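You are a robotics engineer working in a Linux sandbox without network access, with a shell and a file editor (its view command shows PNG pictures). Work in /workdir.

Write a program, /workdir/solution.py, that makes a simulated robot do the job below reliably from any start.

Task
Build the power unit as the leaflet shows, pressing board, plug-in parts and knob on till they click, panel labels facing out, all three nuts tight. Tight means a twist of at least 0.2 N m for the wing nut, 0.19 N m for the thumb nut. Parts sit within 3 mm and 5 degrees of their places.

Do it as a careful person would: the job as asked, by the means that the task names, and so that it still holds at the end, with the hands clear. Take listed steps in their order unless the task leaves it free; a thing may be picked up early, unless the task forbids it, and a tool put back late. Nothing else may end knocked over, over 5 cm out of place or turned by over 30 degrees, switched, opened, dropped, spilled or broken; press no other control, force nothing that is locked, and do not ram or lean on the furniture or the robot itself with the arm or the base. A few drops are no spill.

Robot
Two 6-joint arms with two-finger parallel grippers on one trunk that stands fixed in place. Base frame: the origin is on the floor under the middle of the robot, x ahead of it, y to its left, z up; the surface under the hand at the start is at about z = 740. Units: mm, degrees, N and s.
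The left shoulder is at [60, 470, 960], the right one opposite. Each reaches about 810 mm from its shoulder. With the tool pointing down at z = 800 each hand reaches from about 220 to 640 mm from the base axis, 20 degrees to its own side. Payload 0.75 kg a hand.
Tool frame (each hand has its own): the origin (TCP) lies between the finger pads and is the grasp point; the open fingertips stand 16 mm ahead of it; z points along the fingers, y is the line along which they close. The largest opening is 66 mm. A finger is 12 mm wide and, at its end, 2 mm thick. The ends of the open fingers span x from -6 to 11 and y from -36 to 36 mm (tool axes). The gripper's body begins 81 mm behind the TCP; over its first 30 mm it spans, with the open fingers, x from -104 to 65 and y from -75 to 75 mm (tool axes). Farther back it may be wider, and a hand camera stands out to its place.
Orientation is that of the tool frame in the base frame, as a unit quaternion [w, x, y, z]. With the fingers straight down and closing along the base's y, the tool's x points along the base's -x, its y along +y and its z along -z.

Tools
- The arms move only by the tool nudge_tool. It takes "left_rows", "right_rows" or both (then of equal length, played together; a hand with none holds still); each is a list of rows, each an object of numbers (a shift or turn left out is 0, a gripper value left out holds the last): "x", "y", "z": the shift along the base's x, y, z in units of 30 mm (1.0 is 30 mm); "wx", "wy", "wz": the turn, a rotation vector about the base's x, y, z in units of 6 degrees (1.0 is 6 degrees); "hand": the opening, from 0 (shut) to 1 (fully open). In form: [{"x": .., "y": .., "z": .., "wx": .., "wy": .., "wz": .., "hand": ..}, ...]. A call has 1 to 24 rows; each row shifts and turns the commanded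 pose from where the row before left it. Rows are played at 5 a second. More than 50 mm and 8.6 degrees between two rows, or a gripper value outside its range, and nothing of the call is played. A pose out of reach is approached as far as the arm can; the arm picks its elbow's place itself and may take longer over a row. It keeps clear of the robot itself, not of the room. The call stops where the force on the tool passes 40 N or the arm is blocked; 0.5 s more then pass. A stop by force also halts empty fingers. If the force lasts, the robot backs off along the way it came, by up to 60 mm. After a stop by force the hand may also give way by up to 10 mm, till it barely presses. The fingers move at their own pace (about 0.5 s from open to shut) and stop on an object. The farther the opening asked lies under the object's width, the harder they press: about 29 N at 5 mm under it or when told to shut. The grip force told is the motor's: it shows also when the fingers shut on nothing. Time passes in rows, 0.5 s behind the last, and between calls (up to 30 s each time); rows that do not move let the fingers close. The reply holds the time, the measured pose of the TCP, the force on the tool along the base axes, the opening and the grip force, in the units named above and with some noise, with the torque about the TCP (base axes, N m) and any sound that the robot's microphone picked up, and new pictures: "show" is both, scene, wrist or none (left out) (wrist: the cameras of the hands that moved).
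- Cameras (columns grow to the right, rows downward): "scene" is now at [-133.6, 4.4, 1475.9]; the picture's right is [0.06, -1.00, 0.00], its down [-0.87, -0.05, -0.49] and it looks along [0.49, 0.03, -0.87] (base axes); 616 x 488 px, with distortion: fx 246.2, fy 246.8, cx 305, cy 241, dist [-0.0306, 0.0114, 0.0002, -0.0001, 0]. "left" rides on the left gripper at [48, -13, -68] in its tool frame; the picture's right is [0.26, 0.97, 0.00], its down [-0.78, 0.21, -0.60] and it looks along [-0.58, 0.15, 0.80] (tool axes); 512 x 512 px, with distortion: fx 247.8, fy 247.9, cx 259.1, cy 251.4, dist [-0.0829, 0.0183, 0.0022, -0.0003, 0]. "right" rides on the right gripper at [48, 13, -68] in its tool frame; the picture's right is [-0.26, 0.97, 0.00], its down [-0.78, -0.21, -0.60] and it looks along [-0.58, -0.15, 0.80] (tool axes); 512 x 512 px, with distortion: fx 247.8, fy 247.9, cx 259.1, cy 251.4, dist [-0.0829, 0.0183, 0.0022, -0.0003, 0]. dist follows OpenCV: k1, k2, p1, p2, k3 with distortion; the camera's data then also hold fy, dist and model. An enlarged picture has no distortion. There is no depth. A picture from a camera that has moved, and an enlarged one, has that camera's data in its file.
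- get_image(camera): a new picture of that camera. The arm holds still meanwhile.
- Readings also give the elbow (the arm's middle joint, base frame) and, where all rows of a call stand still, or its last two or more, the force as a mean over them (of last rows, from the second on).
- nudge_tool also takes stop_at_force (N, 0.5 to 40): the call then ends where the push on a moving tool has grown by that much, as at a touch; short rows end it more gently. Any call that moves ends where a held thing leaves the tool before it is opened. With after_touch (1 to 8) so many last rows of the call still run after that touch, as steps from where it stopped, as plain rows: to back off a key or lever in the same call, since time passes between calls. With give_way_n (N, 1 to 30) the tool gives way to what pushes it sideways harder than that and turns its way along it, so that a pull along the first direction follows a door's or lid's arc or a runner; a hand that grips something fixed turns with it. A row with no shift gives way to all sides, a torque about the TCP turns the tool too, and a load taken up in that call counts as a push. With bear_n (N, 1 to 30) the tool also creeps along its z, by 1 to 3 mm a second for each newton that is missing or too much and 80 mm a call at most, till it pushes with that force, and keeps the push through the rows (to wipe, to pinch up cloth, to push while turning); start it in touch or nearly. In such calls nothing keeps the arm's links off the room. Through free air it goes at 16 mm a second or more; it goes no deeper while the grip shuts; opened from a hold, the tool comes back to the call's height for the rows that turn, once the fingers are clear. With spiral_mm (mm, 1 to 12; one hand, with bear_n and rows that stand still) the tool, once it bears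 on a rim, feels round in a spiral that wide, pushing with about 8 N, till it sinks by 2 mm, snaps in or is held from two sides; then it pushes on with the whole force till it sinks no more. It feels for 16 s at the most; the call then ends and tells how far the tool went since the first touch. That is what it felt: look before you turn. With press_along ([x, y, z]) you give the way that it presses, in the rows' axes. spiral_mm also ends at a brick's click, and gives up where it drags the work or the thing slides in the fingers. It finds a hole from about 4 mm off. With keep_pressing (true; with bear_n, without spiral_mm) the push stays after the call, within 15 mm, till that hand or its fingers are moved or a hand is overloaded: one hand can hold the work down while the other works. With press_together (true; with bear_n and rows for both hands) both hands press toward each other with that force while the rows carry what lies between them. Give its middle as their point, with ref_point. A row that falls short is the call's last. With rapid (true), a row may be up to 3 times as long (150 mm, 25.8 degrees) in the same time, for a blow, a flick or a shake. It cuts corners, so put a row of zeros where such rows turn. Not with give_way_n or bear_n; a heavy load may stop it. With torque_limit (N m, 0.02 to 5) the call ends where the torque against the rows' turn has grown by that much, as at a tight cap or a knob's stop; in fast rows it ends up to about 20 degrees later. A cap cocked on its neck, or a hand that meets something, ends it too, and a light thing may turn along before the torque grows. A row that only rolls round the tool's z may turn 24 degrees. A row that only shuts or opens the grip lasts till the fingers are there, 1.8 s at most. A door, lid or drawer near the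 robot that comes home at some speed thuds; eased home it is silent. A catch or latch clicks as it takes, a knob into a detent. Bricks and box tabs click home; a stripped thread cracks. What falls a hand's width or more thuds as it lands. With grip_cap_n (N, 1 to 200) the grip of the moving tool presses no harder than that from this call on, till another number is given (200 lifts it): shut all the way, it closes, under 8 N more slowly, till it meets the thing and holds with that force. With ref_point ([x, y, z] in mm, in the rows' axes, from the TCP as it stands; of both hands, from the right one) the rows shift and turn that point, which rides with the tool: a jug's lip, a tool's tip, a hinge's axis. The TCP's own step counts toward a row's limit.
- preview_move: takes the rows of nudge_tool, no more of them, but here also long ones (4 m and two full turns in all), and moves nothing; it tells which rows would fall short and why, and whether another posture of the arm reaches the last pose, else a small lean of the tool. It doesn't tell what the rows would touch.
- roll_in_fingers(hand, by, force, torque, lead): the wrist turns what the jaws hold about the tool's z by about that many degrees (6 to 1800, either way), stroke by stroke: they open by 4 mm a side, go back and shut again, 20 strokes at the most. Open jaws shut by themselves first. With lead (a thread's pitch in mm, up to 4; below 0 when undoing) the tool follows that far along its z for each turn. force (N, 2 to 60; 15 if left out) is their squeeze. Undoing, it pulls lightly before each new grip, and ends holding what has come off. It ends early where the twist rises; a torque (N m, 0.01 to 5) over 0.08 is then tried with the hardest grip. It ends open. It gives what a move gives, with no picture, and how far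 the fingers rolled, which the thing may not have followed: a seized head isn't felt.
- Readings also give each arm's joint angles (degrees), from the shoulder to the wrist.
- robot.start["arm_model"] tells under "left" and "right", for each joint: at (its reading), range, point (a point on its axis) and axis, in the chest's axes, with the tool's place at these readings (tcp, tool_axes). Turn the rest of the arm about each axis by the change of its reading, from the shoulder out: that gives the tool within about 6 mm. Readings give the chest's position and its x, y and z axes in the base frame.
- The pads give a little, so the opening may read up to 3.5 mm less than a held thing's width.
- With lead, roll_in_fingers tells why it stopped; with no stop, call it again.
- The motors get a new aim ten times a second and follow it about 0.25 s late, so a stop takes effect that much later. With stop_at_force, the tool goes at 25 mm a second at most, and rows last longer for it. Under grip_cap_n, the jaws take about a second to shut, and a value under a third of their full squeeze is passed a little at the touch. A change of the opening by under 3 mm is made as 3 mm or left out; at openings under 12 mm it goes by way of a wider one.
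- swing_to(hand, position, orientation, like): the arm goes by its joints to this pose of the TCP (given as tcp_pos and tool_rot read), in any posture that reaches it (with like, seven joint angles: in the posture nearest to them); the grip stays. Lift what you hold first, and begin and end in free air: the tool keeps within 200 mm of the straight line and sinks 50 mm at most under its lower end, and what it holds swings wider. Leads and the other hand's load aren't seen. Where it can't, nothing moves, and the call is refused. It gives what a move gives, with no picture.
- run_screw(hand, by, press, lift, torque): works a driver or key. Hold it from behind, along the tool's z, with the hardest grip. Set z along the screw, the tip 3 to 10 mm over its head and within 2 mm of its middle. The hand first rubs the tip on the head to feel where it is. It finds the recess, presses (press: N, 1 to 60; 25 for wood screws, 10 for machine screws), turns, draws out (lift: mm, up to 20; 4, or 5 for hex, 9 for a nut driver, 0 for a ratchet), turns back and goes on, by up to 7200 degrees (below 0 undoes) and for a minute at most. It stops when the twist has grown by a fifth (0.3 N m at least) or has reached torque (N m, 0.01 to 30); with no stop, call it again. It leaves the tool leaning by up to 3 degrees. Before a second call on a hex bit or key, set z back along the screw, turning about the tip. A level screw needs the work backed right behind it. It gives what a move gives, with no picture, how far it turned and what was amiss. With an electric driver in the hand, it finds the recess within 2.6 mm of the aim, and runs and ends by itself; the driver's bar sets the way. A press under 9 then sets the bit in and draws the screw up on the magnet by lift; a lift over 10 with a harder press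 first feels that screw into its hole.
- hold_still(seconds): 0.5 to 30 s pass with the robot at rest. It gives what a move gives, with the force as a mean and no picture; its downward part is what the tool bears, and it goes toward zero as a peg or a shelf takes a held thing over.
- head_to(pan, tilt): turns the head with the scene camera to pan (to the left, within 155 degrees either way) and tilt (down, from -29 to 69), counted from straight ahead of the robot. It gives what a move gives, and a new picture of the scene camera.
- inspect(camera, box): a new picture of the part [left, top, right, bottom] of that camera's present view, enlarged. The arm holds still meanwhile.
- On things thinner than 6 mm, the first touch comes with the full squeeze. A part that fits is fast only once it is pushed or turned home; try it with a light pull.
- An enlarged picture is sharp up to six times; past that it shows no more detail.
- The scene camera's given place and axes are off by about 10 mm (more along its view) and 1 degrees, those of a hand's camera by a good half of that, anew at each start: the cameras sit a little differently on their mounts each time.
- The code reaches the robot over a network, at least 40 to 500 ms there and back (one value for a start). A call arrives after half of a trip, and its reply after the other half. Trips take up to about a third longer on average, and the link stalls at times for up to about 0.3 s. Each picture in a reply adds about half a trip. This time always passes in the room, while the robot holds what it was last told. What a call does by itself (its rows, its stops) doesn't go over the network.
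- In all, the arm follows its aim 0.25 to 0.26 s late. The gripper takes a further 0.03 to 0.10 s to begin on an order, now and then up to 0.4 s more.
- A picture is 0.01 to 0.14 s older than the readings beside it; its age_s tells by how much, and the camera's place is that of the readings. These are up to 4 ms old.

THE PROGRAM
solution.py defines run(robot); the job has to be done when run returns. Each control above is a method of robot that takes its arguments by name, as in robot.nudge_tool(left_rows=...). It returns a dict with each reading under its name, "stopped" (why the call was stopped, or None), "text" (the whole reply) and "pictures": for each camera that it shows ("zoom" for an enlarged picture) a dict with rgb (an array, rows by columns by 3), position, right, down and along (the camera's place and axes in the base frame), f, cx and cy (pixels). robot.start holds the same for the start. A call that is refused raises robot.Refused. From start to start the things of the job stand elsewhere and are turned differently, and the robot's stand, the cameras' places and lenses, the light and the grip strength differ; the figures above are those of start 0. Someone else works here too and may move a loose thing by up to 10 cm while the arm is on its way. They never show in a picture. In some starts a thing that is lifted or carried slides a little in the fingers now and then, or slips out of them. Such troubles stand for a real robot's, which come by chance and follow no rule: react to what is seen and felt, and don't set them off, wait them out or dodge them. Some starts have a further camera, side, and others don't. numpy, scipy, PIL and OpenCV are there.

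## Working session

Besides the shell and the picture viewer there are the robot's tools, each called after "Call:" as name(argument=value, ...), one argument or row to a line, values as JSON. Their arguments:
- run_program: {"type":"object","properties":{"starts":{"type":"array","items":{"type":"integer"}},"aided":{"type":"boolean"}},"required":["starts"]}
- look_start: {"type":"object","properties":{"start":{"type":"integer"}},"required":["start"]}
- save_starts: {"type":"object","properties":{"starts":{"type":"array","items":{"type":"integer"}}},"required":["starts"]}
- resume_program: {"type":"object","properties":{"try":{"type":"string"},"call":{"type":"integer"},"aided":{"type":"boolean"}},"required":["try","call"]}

Start 0 reads:
time: 0.0
left_tcp_pos: [258.5, 129.6, 1095.4]
left_tool_rot: [-0.004, 0.001, 1.0, 0.008]
left_ft_force: [1.0, -0.4, 0.4]
left_wrist_torque: [-0.01, -0.03, 0.0]
left_width: 66.1
left_grasp_force: 0.0
left_joint angles: [59.7, 8.1, 0.0, 73.0, 0.1, 99.9, 59.6]
left_elbow: [110.9, 383.0, 1249.0]
right_tcp_pos: [377.9, -175.0, 996.1]
right_tool_rot: [-0.006, -0.002, 1.0, -0.006]
right_ft_force: [-0.4, -0.7, 0.0]
right_wrist_torque: [0.0, -0.04, 0.0]
right_width: 66.1
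right_grasp_force: 0.2
right_joint angles: [42.8, 15.9, 0.0, 81.1, 0.0, 84.1, 42.6]
right_elbow: [161.9, -375.0, 1231.9]
chest position: [0.1, -0.1, 960.1]
chest axes: [[1.0, -0.0002, 0.0], [0.0002, 1.0, 0.0], [0.0, 0.0, 1.0]]
head pan, tilt: [3.4, 60.5]
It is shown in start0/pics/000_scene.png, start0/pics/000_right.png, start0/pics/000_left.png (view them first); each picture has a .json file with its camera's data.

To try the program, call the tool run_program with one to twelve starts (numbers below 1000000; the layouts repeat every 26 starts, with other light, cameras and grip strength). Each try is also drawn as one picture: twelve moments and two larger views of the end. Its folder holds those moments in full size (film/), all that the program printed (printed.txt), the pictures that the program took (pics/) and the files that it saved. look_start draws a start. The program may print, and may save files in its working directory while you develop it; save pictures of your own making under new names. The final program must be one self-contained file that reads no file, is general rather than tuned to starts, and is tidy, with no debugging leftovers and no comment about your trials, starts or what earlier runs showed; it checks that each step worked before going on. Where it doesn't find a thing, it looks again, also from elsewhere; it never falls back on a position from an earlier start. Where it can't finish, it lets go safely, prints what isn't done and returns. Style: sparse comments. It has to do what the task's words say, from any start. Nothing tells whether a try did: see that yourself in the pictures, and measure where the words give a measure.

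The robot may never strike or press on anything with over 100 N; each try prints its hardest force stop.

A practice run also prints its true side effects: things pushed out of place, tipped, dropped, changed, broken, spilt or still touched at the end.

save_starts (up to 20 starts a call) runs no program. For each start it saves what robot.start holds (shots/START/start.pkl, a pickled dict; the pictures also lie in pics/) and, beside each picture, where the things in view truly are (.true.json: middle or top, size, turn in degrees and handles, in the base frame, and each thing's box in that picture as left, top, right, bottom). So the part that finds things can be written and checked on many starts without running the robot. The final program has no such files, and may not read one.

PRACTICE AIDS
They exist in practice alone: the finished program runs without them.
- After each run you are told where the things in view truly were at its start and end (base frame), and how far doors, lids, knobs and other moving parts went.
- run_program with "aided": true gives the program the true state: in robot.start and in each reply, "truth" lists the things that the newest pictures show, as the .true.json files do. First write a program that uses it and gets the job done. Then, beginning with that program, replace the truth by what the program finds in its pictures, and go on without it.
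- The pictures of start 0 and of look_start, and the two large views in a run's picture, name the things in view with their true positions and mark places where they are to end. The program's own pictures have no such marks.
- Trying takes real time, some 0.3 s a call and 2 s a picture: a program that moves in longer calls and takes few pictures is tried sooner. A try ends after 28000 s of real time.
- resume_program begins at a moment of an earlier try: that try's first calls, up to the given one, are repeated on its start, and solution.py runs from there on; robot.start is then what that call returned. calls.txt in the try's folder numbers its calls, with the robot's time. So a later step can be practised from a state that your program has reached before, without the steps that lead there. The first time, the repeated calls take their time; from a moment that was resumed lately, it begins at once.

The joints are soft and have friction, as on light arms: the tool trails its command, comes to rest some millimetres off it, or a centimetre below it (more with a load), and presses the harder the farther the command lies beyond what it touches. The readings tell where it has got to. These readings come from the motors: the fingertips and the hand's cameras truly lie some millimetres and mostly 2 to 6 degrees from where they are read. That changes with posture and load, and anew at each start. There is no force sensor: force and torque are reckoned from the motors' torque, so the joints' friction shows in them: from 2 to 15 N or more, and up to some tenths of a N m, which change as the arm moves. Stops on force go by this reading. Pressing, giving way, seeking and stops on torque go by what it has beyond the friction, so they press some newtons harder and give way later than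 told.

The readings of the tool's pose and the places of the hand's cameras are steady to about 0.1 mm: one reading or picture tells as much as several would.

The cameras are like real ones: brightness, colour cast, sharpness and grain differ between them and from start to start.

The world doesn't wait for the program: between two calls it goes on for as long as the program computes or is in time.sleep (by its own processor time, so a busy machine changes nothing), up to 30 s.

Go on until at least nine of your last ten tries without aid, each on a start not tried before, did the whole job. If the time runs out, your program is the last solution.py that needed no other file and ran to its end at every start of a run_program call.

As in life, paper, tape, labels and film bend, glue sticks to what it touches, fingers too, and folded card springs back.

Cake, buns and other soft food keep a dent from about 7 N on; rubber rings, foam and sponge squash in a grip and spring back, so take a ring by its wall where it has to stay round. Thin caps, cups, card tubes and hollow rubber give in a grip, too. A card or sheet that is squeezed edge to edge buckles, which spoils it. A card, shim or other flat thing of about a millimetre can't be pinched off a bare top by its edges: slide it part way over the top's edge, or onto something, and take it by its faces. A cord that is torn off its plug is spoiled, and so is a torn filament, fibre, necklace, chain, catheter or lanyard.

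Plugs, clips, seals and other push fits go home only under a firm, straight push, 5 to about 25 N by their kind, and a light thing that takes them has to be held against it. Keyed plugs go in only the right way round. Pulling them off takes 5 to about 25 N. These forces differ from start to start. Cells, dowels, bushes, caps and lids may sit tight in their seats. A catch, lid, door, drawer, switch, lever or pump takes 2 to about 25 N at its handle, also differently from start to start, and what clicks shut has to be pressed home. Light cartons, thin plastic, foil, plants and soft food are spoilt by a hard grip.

```bash
cd /workdir && ls -laR . | head -50 && cat start0/pics/*.json; nproc; free -g; python3 -c "import cv2, scipy, numpy; print(cv2.__version__, scipy.__version__, numpy.__version__)"
```

```text
.:
total 16
drwxr-xr-x  4 agent agent 4096 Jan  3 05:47 .
drwxr-xr-x 22 root  root  4096 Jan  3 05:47 ..
drwxr-xr-x  2 agent agent 4096 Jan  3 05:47 pics
drwxr-xr-x  3 agent agent 4096 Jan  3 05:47 start0

./pics:
total 8
drwxr-xr-x 2 agent agent 4096 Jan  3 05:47 .
drwxr-xr-x 4 agent agent 4096 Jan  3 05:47 ..

./start0:
total 12
drwxr-xr-x 3 agent agent 4096 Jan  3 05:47 .
drwxr-xr-x 4 agent agent 4096 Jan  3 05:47 ..
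drwxr-xr-x 2 agent agent 4096 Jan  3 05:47 pics

./start0/pics:
total 1044
drwxr-xr-x 2 agent agent   4096 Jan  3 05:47 .
drwxr-xr-x 3 agent agent   4096 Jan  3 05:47 ..
-rw-r--r-- 1 agent agent    275 Jan  1  1970 000_left.json
-rw-r--r-- 1 agent agent 358141 Jan  1  1970 000_left.png
-rw-r--r-- 1 agent agent    278 Jan  1  1970 000_right.json
-rw-r--r-- 1 agent agent 304298 Jan  1  1970 000_right.png
-rw-r--r-- 1 agent agent    274 Jan  1  1970 000_scene.json
-rw-r--r-- 1 agent agent 379174 Jan  1  1970 000_scene.png
{"position": [211.8, 116.2, 1163.7], "right": [-0.2541, 0.9671, 0.0156], "down": [0.7814, 0.1958, 0.5925], "along": [0.5699, 0.1628, -0.8054], "f": 247.8, "cx": 259.1, "cy": 251.4, "fy": 247.9, "dist": [-0.0829, 0.0183, 0.0022, -0.0003, 0], "model": "radial", "age_s": 0.044}{"position": [330.4, -161.8, 1063.9], "right": [0.2519, 0.9676, -0.0158], "down": [0.7839, -0.1944, 0.5896], "along": [0.5674, -0.1609, -0.8075], "f": 247.8, "cx": 259.1, "cy": 251.4, "fy": 247.9, "dist": [-0.0829, 0.0183, 0.0022, -0.0003, 0], "model": "radial", "age_s": 0.023}{"position": [-133.6, 4.4, 1475.9], "right": [0.0595, -0.9982, 0.0], "down": [-0.8687, -0.0518, -0.4926], "along": [0.4918, 0.0293, -0.8702], "f": 246.2, "cx": 305.0, "cy": 241.0, "fy": 246.8, "dist": [-0.0306, 0.0114, 0.0002, -0.0001, 0], "model": "radial", "age_s": 0.035}2
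               total        used        free      shared  buff/cache   available
Mem:               3           0           3           0           0           3
Swap:              0           0           0
4.12.0 1.16.1 2.3.5
```

View /workdir/start0/pics/000_scene.png

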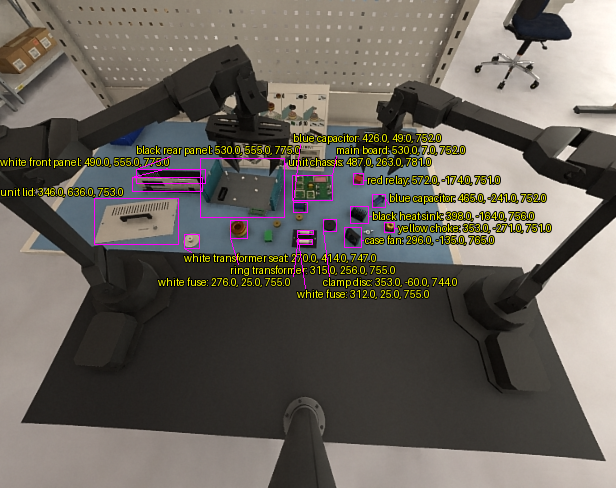

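View /workdir/start0/pics/000_right.png

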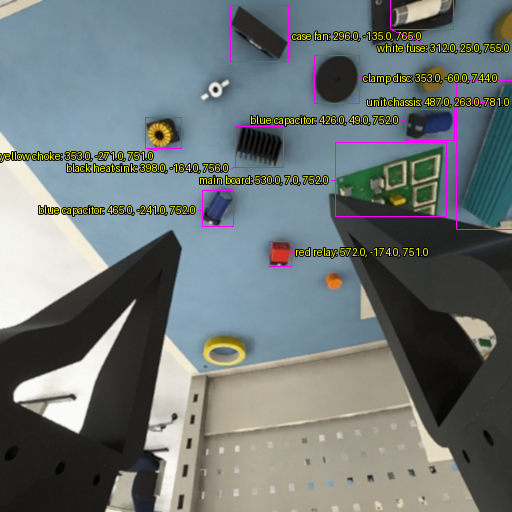

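View /workdir/start0/pics/000_left.png

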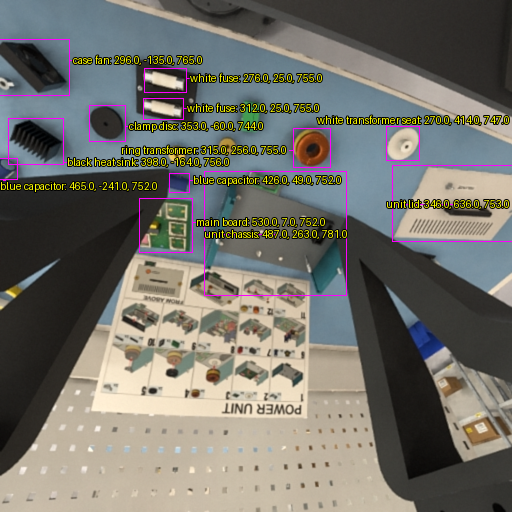

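Call:
save_starts(
  starts=[0,1,2,3,4,5,6,7,8,9,10,11,12,13,14,15,16,17,18,19],
)

```text
shots/0: start.pkl, pics/000_scene.true.json, pics/000_right.true.json, pics/000_left.true.json
shots/1: start.pkl, pics/000_scene.true.json, pics/000_right.true.json, pics/000_left.true.json
shots/2: start.pkl, pics/000_scene.true.json, pics/000_right.true.json, pics/000_left.true.json, pics/000_side.true.json
shots/3: start.pkl, pics/000_scene.true.json, pics/000_right.true.json, pics/000_left.true.json, pics/000_side.true.json
shots/4: start.pkl, pics/000_scene.true.json, pics/000_right.true.json, pics/000_left.true.json, pics/000_side.true.json
shots/5: start.pkl, pics/000_scene.true.json, pics/000_right.true.json, pics/000_left.true.json, pics/000_side.true.json
shots/6: start.pkl, pics/000_scene.true.json, pics/000_right.true.json, pics/000_left.true.json
shots/7: start.pkl, pics/000_scene.true.json, pics/000_right.true.json, pics/000_left.true.json, pics/000_side.true.json
shots/8: start.pkl, pics/000_scene.true.json, pics/000_right.true.json, pics/000_left.true.json, pics/000_side.true.json
shots/9: start.pkl, pics/000_scene.true.json, pics/000_right.true.json, pics/000_left.true.json
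shots/10: start.pkl, pics/000_scene.true.json, pics/000_right.true.json, pics/000_left.true.json
shots/11: start.pkl, pics/000_scene.true.json, pics/000_right.true.json, pics/000_left.true.json, pics/000_side.true.json
shots/12: start.pkl, pics/000_scene.true.json, pics/000_right.true.json, pics/000_left.true.json
shots/13: start.pkl, pics/000_scene.true.json, pics/000_right.true.json, pics/000_left.true.json
shots/14: start.pkl, pics/000_scene.true.json, pics/000_right.true.json, pics/000_left.true.json, pics/000_side.true.json
shots/15: start.pkl, pics/000_scene.true.json, pics/000_right.true.json, pics/000_left.true.json, pics/000_side.true.json
shots/16: start.pkl, pics/000_scene.true.json, pics/000_right.true.json, pics/000_left.true.json, pics/000_side.true.json
shots/17: start.pkl, pics/000_scene.true.json, pics/000_right.true.json, pics/000_left.true.json, pics/000_side.true.json
shots/18: start.pkl, pics/000_scene.true.json, pics/000_right.true.json, pics/000_left.true.json, pics/000_side.true.json
shots/19: start.pkl, pics/000_scene.true.json, pics/000_right.true.json, pics/000_left.true.json, pics/000_side.true.json
```

```bash
cd /workdir && ls -R shots/0 && for f in shots/0/pics/*.true.json shots/0/*.true.json; do echo $f; cat $f; echo; done; which gcc g++ cc; pip list 2>/dev/null
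```

```text
shots/0:
pics
start.pkl

shots/0/pics:
000_left.json
000_left.png
000_left.true.json
000_right.json
000_right.png
000_right.true.json
000_scene.json
000_scene.png
000_scene.true.json
shots/0/pics/000_left.true.json
{"time_s": 0.0, "things": [{"name": "unit chassis", "centre": [487.0, 263.0, 781.0], "size": [264.0, 192.0, 83.0], "yaw": -96.0, "tilt": 0, "foot_top_z": [740.0, 823.0], "box": [204, 171, 346, 295]}, {"name": "white transformer seat", "centre": [270.0, 414.0, 747.0], "size": [54.0, 54.0, 15.0], "yaw": -168.0, "tilt": 0, "foot_top_z": [740.0, 755.0], "box": [386, 126, 419, 160]}, {"name": "ring transformer", "centre": [315.0, 256.0, 755.0], "size": [54.0, 54.0, 30.0], "yaw": -89.0, "tilt": 0, "foot_top_z": [740.0, 770.0], "box": [293, 128, 330, 167]}, {"name": "clamp disc", "centre": [353.0, -60.0, 744.0], "size": [46.0, 46.0, 9.0], "yaw": 168.0, "tilt": 0, "foot_top_z": [740.0, 749.0], "box": [89, 105, 125, 141]}, {"name": "case fan", "centre": [296.0, -135.0, 765.0], "size": [15.0, 50.0, 50.0], "yaw": -46.0, "tilt": 0, "foot_top_z": [740.0, 790.0], "box": [-3, 39, 69, 95]}, {"name": "white front panel", "centre": [490.0, 555.0, 775.0], "size": [248.0, 2.0, 61.0], "yaw": -90.0, "tilt": 0, "foot_top_z": [744.0, 805.0]}, {"name": "black rear panel", "centre": [530.0, 555.0, 775.0], "size": [248.0, 2.0, 61.0], "yaw": -90.0, "tilt": 0, "foot_top_z": [744.0, 805.0]}, {"name": "unit lid", "centre": [346.0, 636.0, 753.0], "size": [268.0, 164.0, 26.0], "yaw": -79.0, "tilt": 0, "foot_top_z": [740.0, 766.0], "box": [392, 165, 525, 241]}, {"name": "main board", "centre": [530.0, 7.0, 752.0], "size": [150.0, 124.0, 24.0], "yaw": -87.0, "tilt": 0, "foot_top_z": [740.0, 764.0], "box": [139, 198, 192, 252]}, {"name": "blue capacitor", "centre": [426.0, 49.0, 752.0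], "size": [26.0, 26.0, 43.0], "yaw": 85.0, "tilt": 92, "foot_top_z": [739.0, 766.0], "box": [169, 173, 189, 192]}, {"name": "blue capacitor", "centre": [465.0, -241.0, 752.0], "size": [26.0, 26.0, 43.0], "yaw": 132.0, "tilt": 92, "foot_top_z": [739.0, 766.0], "box": [-6, 158, 17, 179]}, {"name": "yellow choke", "centre": [353.0, -271.0, 751.0], "size": [32.0, 28.0, 21.0], "yaw": 86.0, "tilt": 0, "foot_top_z": [740.0, 761.0]}, {"name": "red relay", "centre": [572.0, -174.0, 751.0], "size": [22.0, 30.0, 32.0], "yaw": 159.0, "tilt": 91, "foot_top_z": [739.0, 762.0]}, {"name": "black heat sink", "centre": [398.0, -164.0, 756.0], "size": [50.0, 30.0, 32.0], "yaw": 60.0, "tilt": 0, "foot_top_z": [740.0, 772.0], "box": [8, 118, 63, 164]}, {"name": "white fuse", "centre": [276.0, 25.0, 755.0], "size": [51.0, 14.0, 14.0], "yaw": -90.0, "tilt": 9, "foot_top_z": [747.0, 763.0], "box": [144, 68, 186, 92]}, {"name": "white fuse", "centre": [312.0, 25.0, 755.0], "size": [51.0, 14.0, 14.0], "yaw": -90.0, "tilt": 9, "foot_top_z": [747.0, 763.0], "box": [143, 98, 183, 119]}]}
shots/0/pics/000_right.true.json
{"time_s": 0.0, "things": [{"name": "unit chassis", "centre": [487.0, 263.0, 781.0], "size": [264.0, 192.0, 83.0], "yaw": -96.0, "tilt": 0, "foot_top_z": [740.0, 823.0], "box": [456, 80, 525, 229]}, {"name": "white transformer seat", "centre": [270.0, 414.0, 747.0], "size": [54.0, 54.0, 15.0], "yaw": -168.0, "tilt": 0, "foot_top_z": [740.0, 755.0]}, {"name": "ring transformer", "centre": [315.0, 256.0, 755.0], "size": [54.0, 54.0, 30.0], "yaw": -89.0, "tilt": 0, "foot_top_z": [740.0, 770.0]}, {"name": "clamp disc", "centre": [353.0, -60.0, 744.0], "size": [46.0, 46.0, 9.0], "yaw": 168.0, "tilt": 0, "foot_top_z": [740.0, 749.0], "box": [314, 55, 359, 103]}, {"name": "case fan", "centre":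 [296.0, -135.0, 765.0], "size": [15.0, 50.0, 50.0], "yaw": -46.0, "tilt": 0, "foot_top_z": [740.0, 790.0], "box": [230, 5, 288, 61]}, {"name": "white front panel", "centre": [490.0, 555.0, 775.0], "size": [248.0, 2.0, 61.0], "yaw": -90.0, "tilt": 0, "foot_top_z": [744.0, 805.0]}, {"name": "black rear panel", "centre": [530.0, 555.0, 775.0], "size": [248.0, 2.0, 61.0], "yaw": -90.0, "tilt": 0, "foot_top_z": [744.0, 805.0]}, {"name": "unit lid", "centre": [346.0, 636.0, 753.0], "size": [268.0, 164.0, 26.0], "yaw": -79.0, "tilt": 0, "foot_top_z": [740.0, 766.0]}, {"name": "main board", "centre": [530.0, 7.0, 752.0], "size": [150.0, 124.0, 24.0], "yaw": -87.0, "tilt": 0, "foot_top_z": [740.0, 764.0], "box": [335, 142, 446, 216]}, {"name": "blue capacitor", "centre": [426.0, 49.0, 752.0], "size": [26.0, 26.0, 43.0], "yaw": 85.0, "tilt": 92, "foot_top_z": [739.0, 766.0], "box": [405, 109, 454, 140]}, {"name": "blue capacitor", "centre": [465.0, -241.0, 752.0], "size": [26.0, 26.0, 43.0], "yaw": 132.0, "tilt": 92, "foot_top_z": [739.0, 766.0], "box": [202, 190, 233, 226]}, {"name": "yellow choke", "centre": [353.0, -271.0, 751.0], "size": [32.0, 28.0, 21.0], "yaw": 86.0, "tilt": 0, "foot_top_z": [740.0, 761.0], "box": [145, 117, 181, 148]}, {"name": "red relay", "centre": [572.0, -174.0, 751.0], "size": [22.0, 30.0, 32.0], "yaw": 159.0, "tilt": 91, "foot_top_z": [739.0, 762.0], "box": [269, 241, 291, 266]}, {"name": "black heat sink", "centre": [398.0, -164.0, 756.0], "size": [50.0, 30.0, 32.0], "yaw": 60.0, "tilt": 0, "foot_top_z": [740.0, 772.0], "box": [235, 126, 283, 167]}, {"name": "white fuse", "centre": [276.0, 25.0, 755.0], "size": [51.0, 14.0, 14.0], "yaw": -90.0, "tilt": 9, "foot_top_z": [747.0, 763.0]}, {"name": "white fuse", "centre": [312.0, 25.0, 755.0], "size":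 [51.0, 14.0, 14.0], "yaw": -90.0, "tilt": 9, "foot_top_z": [747.0, 763.0], "box": [390, -10, 453, 29]}]}
shots/0/pics/000_scene.true.json
{"time_s": 0.0, "things": [{"name": "unit chassis", "centre": [487.0, 263.0, 781.0], "size": [264.0, 192.0, 83.0], "yaw": -96.0, "tilt": 0, "foot_top_z": [740.0, 823.0], "box": [200, 158, 284, 217]}, {"name": "white transformer seat", "centre": [270.0, 414.0, 747.0], "size": [54.0, 54.0, 15.0], "yaw": -168.0, "tilt": 0, "foot_top_z": [740.0, 755.0], "box": [184, 234, 199, 248]}, {"name": "ring transformer", "centre": [315.0, 256.0, 755.0], "size": [54.0, 54.0, 30.0], "yaw": -89.0, "tilt": 0, "foot_top_z": [740.0, 770.0], "box": [230, 220, 247, 238]}, {"name": "clamp disc", "centre": [353.0, -60.0, 744.0], "size": [46.0, 46.0, 9.0], "yaw": 168.0, "tilt": 0, "foot_top_z": [740.0, 749.0], "box": [323, 219, 336, 231]}, {"name": "case fan", "centre": [296.0, -135.0, 765.0], "size": [15.0, 50.0, 50.0], "yaw": -46.0, "tilt": 0, "foot_top_z": [740.0, 790.0], "box": [344, 227, 361, 247]}, {"name": "white front panel", "centre": [490.0, 555.0, 775.0], "size": [248.0, 2.0, 61.0], "yaw": -90.0, "tilt": 0, "foot_top_z": [744.0, 805.0], "box": [132, 177, 202, 191]}, {"name": "black rear panel", "centre": [530.0, 555.0, 775.0], "size": [248.0, 2.0, 61.0], "yaw": -90.0, "tilt": 0, "foot_top_z": [744.0, 805.0], "box": [136, 169, 205, 183]}, {"name": "unit lid", "centre": [346.0, 636.0, 753.0], "size": [268.0, 164.0, 26.0], "yaw": -79.0, "tilt": 0, "foot_top_z": [740.0, 766.0], "box": [94, 198, 178, 244]}, {"name": "main board", "centre": [530.0, 7.0, 752.0], "size": [150.0, 124.0, 24.0], "yaw": -87.0, "tilt": 0, "foot_top_z": [740.0, 764.0], "box": [292, 175, 332, 200]}, {"name": "blue capacitor", "centre": [426.0, 49.0, 752.0], "size": [26.0, 26.0, 43.0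], "yaw": 85.0, "tilt": 92, "foot_top_z": [739.0, 766.0], "box": [293, 202, 307, 212]}, {"name": "blue capacitor", "centre": [465.0, -241.0, 752.0], "size": [26.0, 26.0, 43.0], "yaw": 132.0, "tilt": 92, "foot_top_z": [739.0, 766.0], "box": [372, 194, 385, 207]}, {"name": "yellow choke", "centre": [353.0, -271.0, 751.0], "size": [32.0, 28.0, 21.0], "yaw": 86.0, "tilt": 0, "foot_top_z": [740.0, 761.0], "box": [384, 222, 394, 232]}, {"name": "red relay", "centre": [572.0, -174.0, 751.0], "size": [22.0, 30.0, 32.0], "yaw": 159.0, "tilt": 91, "foot_top_z": [739.0, 762.0], "box": [353, 173, 363, 184]}, {"name": "black heat sink", "centre": [398.0, -164.0, 756.0], "size": [50.0, 30.0, 32.0], "yaw": 60.0, "tilt": 0, "foot_top_z": [740.0, 772.0], "box": [350, 206, 368, 223]}, {"name": "white fuse", "centre": [276.0, 25.0, 755.0], "size": [51.0, 14.0, 14.0], "yaw": -90.0, "tilt": 9, "foot_top_z": [747.0, 763.0], "box": [297, 239, 312, 244]}, {"name": "white fuse", "centre": [312.0, 25.0, 755.0], "size": [51.0, 14.0, 14.0], "yaw": -90.0, "tilt": 9, "foot_top_z": [747.0, 763.0], "box": [297, 230, 313, 234]}]}
shots/0/*.true.json
cat: 'shots/0/*.true.json': No such file or directory
which: no gcc in (/usr/local/sbin:/usr/local/bin:/usr/sbin:/usr/bin:/sbin:/bin)
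which: no g++ in (/usr/local/sbin:/usr/local/bin:/usr/sbin:/usr/bin:/sbin:/bin)
which: no cc in (/usr/local/sbin:/usr/local/bin:/usr/sbin:/usr/bin:/sbin:/bin)
```

Call:
save_starts(
  starts=[20,21,22,23,24,25,26,27],
)

```text
shots/20: start.pkl, pics/000_scene.true.json, pics/000_right.true.json, pics/000_left.true.json
shots/21: start.pkl, pics/000_scene.true.json, pics/000_right.true.json, pics/000_left.true.json
shots/22: start.pkl, pics/000_scene.true.json, pics/000_right.true.json, pics/000_left.true.json, pics/000_side.true.json
shots/23: start.pkl, pics/000_scene.true.json, pics/000_right.true.json, pics/000_left.true.json, pics/000_side.true.json
shots/24: start.pkl, pics/000_scene.true.json, pics/000_right.true.json, pics/000_left.true.json
shots/25: start.pkl, pics/000_scene.true.json, pics/000_right.true.json, pics/000_left.true.json, pics/000_side.true.json
shots/26: start.pkl, pics/000_scene.true.json, pics/000_right.true.json, pics/000_left.true.json
shots/27: start.pkl, pics/000_scene.true.json, pics/000_right.true.json, pics/000_left.true.json, pics/000_side.true.json
```

```bash
cd /workdir && python3 -c "
import json
for s in range(28):
    t=json.load(open(f'shots/{s}/pics/000_scene.true.json'))['things']
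    print('---',s)
    print(' | '.join(f\"{x['name'].split()[-1] if 'panel' not in x['name'] else x['name']} {int(x['centre'][0])},{int(x['centre'][1])},{int(x['centre'][2])} y{int(x['yaw'])} t{x['tilt']}\" for x in t))
"
python3 -c "
import json,collections
c=collections.Counter()
for s in range(28):
    t=json.load(open(f'/workdir/shots/{s}/pics/000_scene.true.json'))['things']
    for x in t: c[(x['name'],tuple(x['size']))]+=1
for k,v in c.items(): print(k,v)
"
python3 -c "
from PIL import Image
ims=[Image.open(f'/workdir/shots/{s}/pics/000_scene.png').crop((40,70,560,290)).resize((780,330),Image.LANCZOS) for s in range(10)]
W=Image.new('RGB',(1560,1650))
for i,m in enumerate(ims): W.paste(m,((i%2)*780,(i//2)*330))
W.save('/workdir/pics/m0.png')
"
```

```text
--- 0
chassis 487,263,781 y-96 t0 | seat 270,414,747 y-168 t0 | transformer 315,256,755 y-89 t0 | disc 353,-60,744 y168 t0 | fan 296,-135,765 y-46 t0 | white front panel 490,555,775 y-90 t0 | black rear panel 530,555,775 y-90 t0 | lid 346,636,753 y-79 t0 | board 530,7,752 y-87 t0 | capacitor 426,49,752 y85 t92 | capacitor 465,-241,752 y132 t92 | choke 353,-271,751 y86 t0 | relay 572,-174,751 y159 t91 | sink 398,-164,756 y60 t0 | fuse 276,25,755 y-90 t9 | fuse 312,25,755 y-90 t9
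--- 1
chassis 435,113,781 y-93 t0 | seat 272,227,747 y21 t0 | transformer 590,285,755 y113 t0 | disc 261,-9,744 y97 t0 | fan 512,-414,765 y-19 t0 | white front panel 490,405,775 y-90 t0 | black rear panel 530,405,775 y-90 t0 | lid 333,426,753 y-91 t0 | board 528,-149,752 y31 t0 | capacitor 590,140,752 y117 t92 | capacitor 257,132,752 y141 t92 | choke 239,-233,751 y-81 t0 | relay 336,-290,751 y-131 t91 | sink 271,-359,756 y-137 t0 | fuse 276,-125,755 y-90 t9 | fuse 312,-125,755 y-90 t9
--- 2
chassis 519,204,781 y-92 t0 | seat 363,311,747 y-173 t0 | transformer 310,222,755 y27 t0 | disc 355,69,744 y-96 t0 | fan 671,-180,765 y-2 t0 | white front panel 490,505,775 y-90 t0 | black rear panel 530,505,775 y-90 t0 | lid 336,560,753 y-63 t0 | board 505,-42,752 y-70 t0 | capacitor 372,-19,752 y-168 t92 | capacitor 498,-286,752 y63 t92 | choke 297,-180,751 y153 t0 | relay 628,-88,751 y-40 t91 | sink 420,-207,756 y-49 t0 | fuse 276,-25,755 y-90 t9 | fuse 312,-25,755 y-90 t9
--- 3
chassis 448,90,781 y-91 t0 | seat 299,203,747 y-74 t0 | transformer 263,105,755 y6 t0 | disc 288,17,744 y101 t0 | fan 634,-119,765 y110 t0 | white front panel 490,405,775 y-90 t0 | black rear panel 530,405,775 y-90 t0 | lid 346,428,753 y74 t0 | board 515,-145,752 y-90 t0 | capacitor 412,-129,752 y130 t92 | capacitor 653,-293,752 y-66 t92 | choke 358,-324,751 y-69 t0 | relay 498,-388,751 y-78 t91 | sink 502,-320,756 y-93 t0 | fuse 276,-125,755 y-90 t9 | fuse 312,-125,755 y-90 t9
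--- 4
chassis 448,114,781 y-85 t0 | seat 255,197,747 y-101 t0 | transformer 250,118,755 y-170 t0 | disc 254,32,744 y-88 t0 | fan 635,-223,765 y-84 t0 | white front panel 490,405,775 y-90 t0 | black rear panel 530,405,775 y-90 t0 | lid 346,415,753 y-86 t0 | board 510,-132,752 y-93 t0 | capacitor 622,-13,752 y37 t92 | capacitor 614,-154,752 y-103 t92 | choke 536,-285,751 y26 t0 | relay 406,-305,751 y-7 t91 | sink 275,-249,756 y76 t0 | fuse 276,-125,755 y-90 t9 | fuse 312,-125,755 y-90 t9
--- 5
chassis 592,146,781 y99 t0 | seat 365,280,747 y-98 t0 | transformer 417,108,755 y-58 t0 | disc 508,-133,744 y85 t0 | fan 383,-162,765 y-42 t0 | white front panel 590,455,775 y-90 t0 | black rear panel 630,455,775 y-90 t0 | lid 440,475,753 y88 t0 | board 631,-112,752 y-83 t0 | capacitor 390,-280,752 y151 t92 | choke 473,-41,751 y-140 t0 | relay 362,28,751 y-75 t91 | sink 691,-235,756 y-164 t0 | fuse 376,-75,755 y-90 t9 | fuse 412,-75,755 y-90 t9 | nut 453,-195,747 y-12 t0
--- 6
chassis 430,217,781 y-87 t0 | seat 262,315,747 y-96 t0 | transformer 260,193,755 y-24 t0 | disc 251,54,744 y158 t0 | fan 474,-262,765 y-120 t0 | white front panel 490,505,775 y-90 t0 | black rear panel 530,505,775 y-90 t0 | lid 324,518,753 y78 t0 | board 667,-115,752 y-125 t0 | capacitor 584,140,752 y-42 t92 | capacitor 232,-268,752 y34 t92 | choke 465,-47,751 y-101 t0 | relay 554,-301,751 y89 t91 | sink 602,61,756 y83 t0 | fuse 276,-25,755 y-90 t9 | fuse 312,-25,755 y-90 t9
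--- 7
chassis 438,223,781 y-87 t0 | seat 249,164,747 y-131 t0 | transformer 593,172,755 y-14 t0 | disc 375,-117,744 y-115 t0 | fan 601,-194,765 y45 t0 | white front panel 490,505,775 y-90 t0 | black rear panel 530,505,775 y-90 t0 | lid 332,577,753 y-88 t0 | board 552,-21,752 y95 t0 | capacitor 259,96,752 y-2 t92 | capacitor 273,240,752 y16 t92 | choke 373,12,751 y78 t0 | relay 285,-115,751 y20 t91 | sink 404,-294,756 y12 t0 | fuse 276,-25,755 y-90 t9 | fuse 312,-25,755 y-90 t9
--- 8
chassis 441,311,781 y-87 t0 | seat 274,412,747 y-23 t0 | transformer 256,318,755 y-91 t0 | disc 256,212,744 y-78 t0 | fan 455,-231,765 y-39 t0 | white front panel 490,605,775 y-90 t0 | black rear panel 530,605,775 y-90 t0 | lid 368,636,753 y-96 t0 | board 544,71,752 y-83 t0 | capacitor 589,294,752 y-141 t92 | capacitor 387,48,752 y-7 t92 | choke 582,-65,751 y65 t0 | relay 286,-169,751 y116 t91 | sink 649,-62,756 y53 t0 | fuse 276,75,755 y-90 t9 | fuse 312,75,755 y-90 t9
--- 9
chassis 496,50,781 y-90 t0 | seat 318,218,747 y15 t0 | transformer 335,76,755 y-90 t0 | disc 354,1,744 y-142 t0 | fan 591,-356,765 y67 t0 | white front panel 540,355,775 y-90 t0 | black rear panel 580,355,775 y-90 t0 | lid 377,469,753 y99 t0 | board 587,-203,752 y-92 t0 | capacitor 501,-333,752 y150 t92 | capacitor 463,-403,752 y-163 t92 | choke 655,-58,751 y-50 t0 | relay 291,-238,751 y-99 t91 | sink 750,-315,756 y137 t0 | fuse 326,-175,755 y-90 t9 | fuse 362,-175,755 y-90 t9
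--- 10
chassis 443,122,781 y-90 t0 | seat 277,231,747 y6 t0 | transformer 267,122,755 y108 t0 | disc 295,39,744 y-174 t0 | fan 328,-214,765 y-7 t0 | white front panel 490,405,775 y-90 t0 | black rear panel 530,405,775 y-90 t0 | lid 335,429,753 y-77 t0 | board 477,-140,752 y-92 t0 | capacitor 299,-43,752 y-16 t92 | capacitor 597,-43,752 y21 t92 | choke 278,-304,751 y66 t0 | relay 536,-321,751 y-102 t91 | sink 609,-257,756 y-92 t0 | fuse 276,-125,755 y-90 t9 | fuse 312,-125,755 y-90 t9
--- 11
chassis 531,207,781 y-89 t0 | seat 318,391,747 y-90 t0 | transformer 373,263,755 y-85 t0 | disc 366,154,744 y-71 t0 | fan 574,-235,765 y-1 t0 | white front panel 540,555,775 y-90 t0 | black rear panel 580,555,775 y-90 t0 | lid 356,594,753 y-90 t0 | board 434,-177,752 y-177 t0 | capacitor 300,-140,752 y77 t92 | capacitor 643,-226,752 y-90 t92 | choke 426,10,751 y152 t0 | relay 310,-64,751 y73 t91 | sink 612,-122,756 y-93 t0 | fuse 326,25,755 y-90 t9 | fuse 362,25,755 y-90 t9
--- 12
chassis 469,244,781 y-178 t0 | seat 265,328,747 y-109 t0 | transformer 268,228,755 y41 t0 | disc 251,143,744 y-89 t0 | fan 296,-119,765 y-66 t0 | white front panel 490,505,775 y-90 t0 | black rear panel 530,505,775 y-90 t0 | lid 363,556,753 y-92 t0 | board 509,-22,752 y-89 t0 | capacitor 389,-99,752 y177 t92 | capacitor 612,-233,752 y154 t92 | choke 525,-261,751 y102 t0 | relay 640,-137,751 y148 t91 | sink 515,-186,756 y112 t0 | fuse 276,-25,755 y-90 t9 | fuse 312,-25,755 y-90 t9
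--- 13
chassis 562,141,781 y-96 t0 | seat 369,273,747 y-96 t0 | transformer 381,171,755 y-111 t0 | disc 395,65,744 y-84 t0 | fan 451,-237,765 y143 t0 | white front panel 590,455,775 y-90 t0 | black rear panel 630,455,775 y-90 t0 | lid 446,472,753 y-77 t0 | board 640,-93,752 y-92 t0 | capacitor 524,-197,752 y62 t92 | capacitor 484,-330,752 y10 t92 | choke 382,-178,751 y122 t0 | relay 357,-299,751 y42 t91 | sink 679,-244,756 y-149 t0 | fuse 376,-75,755 y-90 t9 | fuse 412,-75,755 y-90 t9
--- 14
chassis 460,299,781 y-74 t0 | seat 275,427,747 y-82 t0 | transformer 262,334,755 y-83 t0 | disc 290,252,744 y-93 t0 | fan 336,-176,765 y-152 t0 | white front panel 490,605,775 y-90 t0 | black rear panel 530,605,775 y-90 t0 | lid 342,685,753 y-82 t0 | board 571,29,752 y-99 t0 | capacitor 333,-81,752 y-27 t92 | capacitor 395,-157,752 y63 t92 | choke 416,50,751 y131 t0 | relay 443,-243,751 y133 t91 | sink 229,85,756 y-75 t0 | fuse 276,75,755 y-90 t9 | fuse 312,75,755 y-90 t9
--- 15
chassis 486,202,781 y-81 t0 | seat 269,342,747 y-75 t0 | transformer 283,230,755 y-98 t0 | disc 253,147,744 y144 t0 | fan 457,-166,765 y76 t0 | white front panel 490,505,775 y-90 t0 | black rear panel 530,505,775 y-90 t0 | lid 358,537,753 y95 t0 | board 598,-86,752 y57 t0 | capacitor 388,-144,752 y129 t92 | capacitor 287,-208,752 y7 t92 | choke 318,-344,751 y-73 t0 | relay 349,-205,751 y13 t91 | sink 356,-275,756 y96 t0 | fuse 276,-25,755 y-90 t9 | fuse 312,-25,755 y-90 t9
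--- 16
chassis 496,100,781 y-90 t0 | seat 334,218,747 y-103 t0 | transformer 315,113,755 y-97 t0 | disc 344,42,744 y-87 t0 | fan 549,-405,765 y7 t0 | white front panel 540,405,775 y-90 t0 | black rear panel 580,405,775 y-90 t0 | lid 410,435,753 y-103 t0 | board 565,-145,752 y-90 t0 | capacitor 360,-209,752 y-9 t92 | capacitor 301,-23,752 y-48 t92 | choke 412,-273,751 y88 t0 | relay 423,-112,751 y-40 t91 | sink 659,-306,756 y110 t0 | fuse 326,-125,755 y-90 t9 | fuse 362,-125,755 y-90 t9
--- 17
chassis 483,121,781 y-91 t0 | seat 319,250,747 y-90 t0 | transformer 446,-119,755 y24 t0 | disc 297,13,744 y174 t0 | fan 498,-370,765 y-140 t0 | white front panel 540,405,775 y-90 t0 | black rear panel 580,405,775 y-90 t0 | lid 413,511,753 y-89 t0 | board 582,-124,752 y-106 t0 | capacitor 641,27,752 y-98 t92 | capacitor 370,-435,752 y-67 t92 | choke 410,-316,751 y-124 t0 | relay 284,-180,751 y84 t91 | sink 361,-241,756 y-152 t0 | fuse 326,-125,755 y-90 t9 | fuse 362,-125,755 y-90 t9
--- 18
chassis 485,267,781 y-83 t0 | seat 249,358,747 y154 t0 | transformer 286,263,755 y-88 t0 | disc 205,-28,744 y129 t0 | fan 617,-126,765 y140 t0 | white front panel 490,555,775 y-90 t0 | black rear panel 530,555,775 y-90 t0 | lid 332,626,753 y112 t0 | board 491,15,752 y-84 t0 | capacitor 303,119,752 y-13 t92 | capacitor 371,19,752 y-64 t92 | choke 543,-244,751 y-172 t0 | relay 304,-66,751 y-142 t91 | sink 600,26,756 y-86 t0 | fuse 276,25,755 y-90 t9 | fuse 312,25,755 y-90 t9
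--- 19
chassis 446,150,781 y-90 t0 | seat 300,163,747 y-92 t0 | transformer 584,228,755 y2 t0 | disc 296,84,744 y11 t0 | fan 609,-296,765 y-134 t0 | white front panel 490,455,775 y-90 t0 | black rear panel 530,455,775 y-90 t0 | lid 352,493,753 y78 t0 | board 526,-79,752 y-86 t0 | capacitor 417,-150,752 y167 t92 | capacitor 367,-354,752 y-12 t92 | choke 352,-287,751 y-164 t0 | relay 460,-234,751 y-144 t91 | sink 258,-211,756 y125 t0 | fuse 276,-75,755 y-90 t9 | fuse 312,-75,755 y-90 t9
--- 20
chassis 502,48,781 y-75 t0 | seat 314,243,747 y58 t0 | transformer 305,50,755 y-101 t0 | disc 245,-65,744 y123 t0 | fan 300,-333,765 y-174 t0 | white front panel 490,355,775 y-90 t0 | black rear panel 530,355,775 y-90 t0 | lid 345,461,753 y85 t0 | board 562,-198,752 y-88 t0 | capacitor 424,-246,752 y-2 t92 | capacitor 396,-315,752 y135 t92 | choke 580,-433,751 y78 t0 | relay 694,-323,751 y175 t91 | sink 366,-159,756 y98 t0 | fuse 276,-175,755 y-90 t9 | fuse 312,-175,755 y-90 t9
--- 21
chassis 476,252,781 y-91 t0 | seat 314,355,747 y-93 t0 | transformer 312,274,755 y-154 t0 | disc 316,174,744 y-50 t0 | fan 498,-160,765 y28 t0 | white front panel 540,555,775 y-90 t0 | black rear panel 580,555,775 y-90 t0 | lid 361,569,753 y-95 t0 | board 633,-66,752 y-165 t0 | capacitor 414,68,752 y-44 t92 | capacitor 634,93,752 y-111 t92 | choke 286,-219,751 y157 t0 | relay 432,1,751 y-148 t91 | sink 341,-82,756 y45 t0 | fuse 326,25,755 y-90 t9 | fuse 362,25,755 y-90 t9
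--- 22
chassis 453,154,781 y-89 t0 | seat 268,219,747 y-101 t0 | transformer 269,101,755 y-127 t0 | disc 404,-164,744 y48 t0 | fan 480,-336,765 y54 t0 | white front panel 490,455,775 y-90 t0 | black rear panel 530,455,775 y-90 t0 | lid 339,453,753 y-100 t0 | board 530,-121,752 y-83 t0 | capacitor 287,-236,752 y150 t92 | capacitor 545,-293,752 y149 t92 | choke 588,66,751 y120 t0 | relay 355,-372,751 y152 t91 | sink 412,-248,756 y179 t0 | fuse 276,-75,755 y-90 t9 | fuse 312,-75,755 y-90 t9
--- 23
chassis 484,144,781 y-179 t0 | seat 270,214,747 y96 t0 | transformer 275,102,755 y-167 t0 | disc 275,-11,744 y98 t0 | fan 377,-82,765 y-61 t0 | white front panel 490,405,775 y-90 t0 | black rear panel 530,405,775 y-90 t0 | lid 352,415,753 y82 t0 | board 533,-126,752 y-101 t0 | capacitor 705,-271,752 y-85 t92 | capacitor 429,-258,752 y42 t92 | choke 513,-282,751 y-5 t0 | relay 294,-247,751 y64 t91 | sink 369,-276,756 y-87 t0 | fuse 276,-125,755 y-90 t9 | fuse 312,-125,755 y-90 t9
--- 24
chassis 481,72,781 y8 t0 | seat 386,234,747 y-90 t0 | transformer 276,81,755 y-19 t0 | disc 474,233,744 y-111 t0 | fan 406,-215,765 y96 t0 | white front panel 490,405,775 y-90 t0 | black rear panel 530,405,775 y-90 t0 | lid 323,425,753 y-79 t0 | board 515,-133,752 y-92 t0 | capacitor 538,-389,752 y-106 t92 | capacitor 283,-368,752 y91 t92 | choke 443,-398,751 y74 t0 | relay 365,-280,751 y96 t91 | sink 577,-270,756 y-39 t0 | fuse 276,-125,755 y-90 t9 | fuse 312,-125,755 y-90 t9
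--- 25
chassis 520,168,781 y-178 t0 | seat 332,250,747 y-91 t0 | transformer 348,336,755 y7 t0 | disc 291,174,744 y110 t0 | fan 468,8,765 y-16 t0 | white front panel 540,455,775 y-90 t0 | black rear panel 580,455,775 y-90 t0 | lid 380,540,753 y113 t0 | board 593,-91,752 y-97 t0 | capacitor 256,-40,752 y171 t94 | capacitor 458,-124,761 y-65 t0 | choke 472,-300,751 y-26 t0 | relay 364,-196,751 y-177 t91 | sink 430,-223,756 y130 t0 | fuse 326,-75,755 y-90 t9 | fuse 362,-75,755 y-90 t9
--- 26
chassis 486,263,781 y-96 t0 | seat 269,414,747 y-168 t0 | transformer 315,256,755 y-89 t0 | disc 353,-60,744 y168 t0 | fan 296,-135,765 y-46 t0 | white front panel 490,555,775 y-90 t0 | black rear panel 530,555,775 y-90 t0 | lid 346,636,753 y-79 t0 | board 530,7,752 y-87 t0 | capacitor 426,49,752 y85 t92 | capacitor 465,-240,752 y132 t92 | choke 353,-271,751 y86 t0 | relay 572,-174,751 y159 t91 | sink 398,-164,756 y60 t0 | fuse 276,25,755 y-90 t9 | fuse 312,25,755 y-90 t9
--- 27
chassis 435,113,781 y-93 t0 | seat 272,227,747 y21 t0 | transformer 590,285,755 y113 t0 | disc 261,-9,744 y97 t0 | fan 512,-414,765 y-19 t0 | white front panel 490,405,775 y-90 t0 | black rear panel 530,405,775 y-90 t0 | lid 333,426,753 y-91 t0 | board 528,-149,752 y31 t0 | capacitor 590,140,752 y117 t92 | capacitor 257,132,752 y141 t92 | choke 239,-233,751 y-81 t0 | relay 336,-290,751 y-131 t91 | sink 271,-359,756 y-137 t0 | fuse 276,-125,755 y-90 t9 | fuse 312,-125,755 y-90 t9
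('unit chassis', (264.0, 192.0, 83.0)) 28
('white transformer seat', (54.0, 54.0, 15.0)) 28
('ring transformer', (54.0, 54.0, 30.0)) 28
('clamp disc', (46.0, 46.0, 9.0)) 28
('case fan', (15.0, 50.0, 50.0)) 28
('white front panel', (248.0, 2.0, 61.0)) 28
('black rear panel', (248.0, 2.0, 61.0)) 28
('unit lid', (268.0, 164.0, 26.0)) 28
('main board', (150.0, 124.0, 24.0)) 28
('blue capacitor', (26.0, 26.0, 43.0)) 55
('yellow choke', (32.0, 28.0, 21.0)) 28
('red relay', (22.0, 30.0, 32.0)) 28
('black heat sink', (50.0, 30.0, 32.0)) 28
('white fuse', (51.0, 14.0, 14.0)) 56
('wing nut', (34.0, 14.0, 14.0)) 1
```

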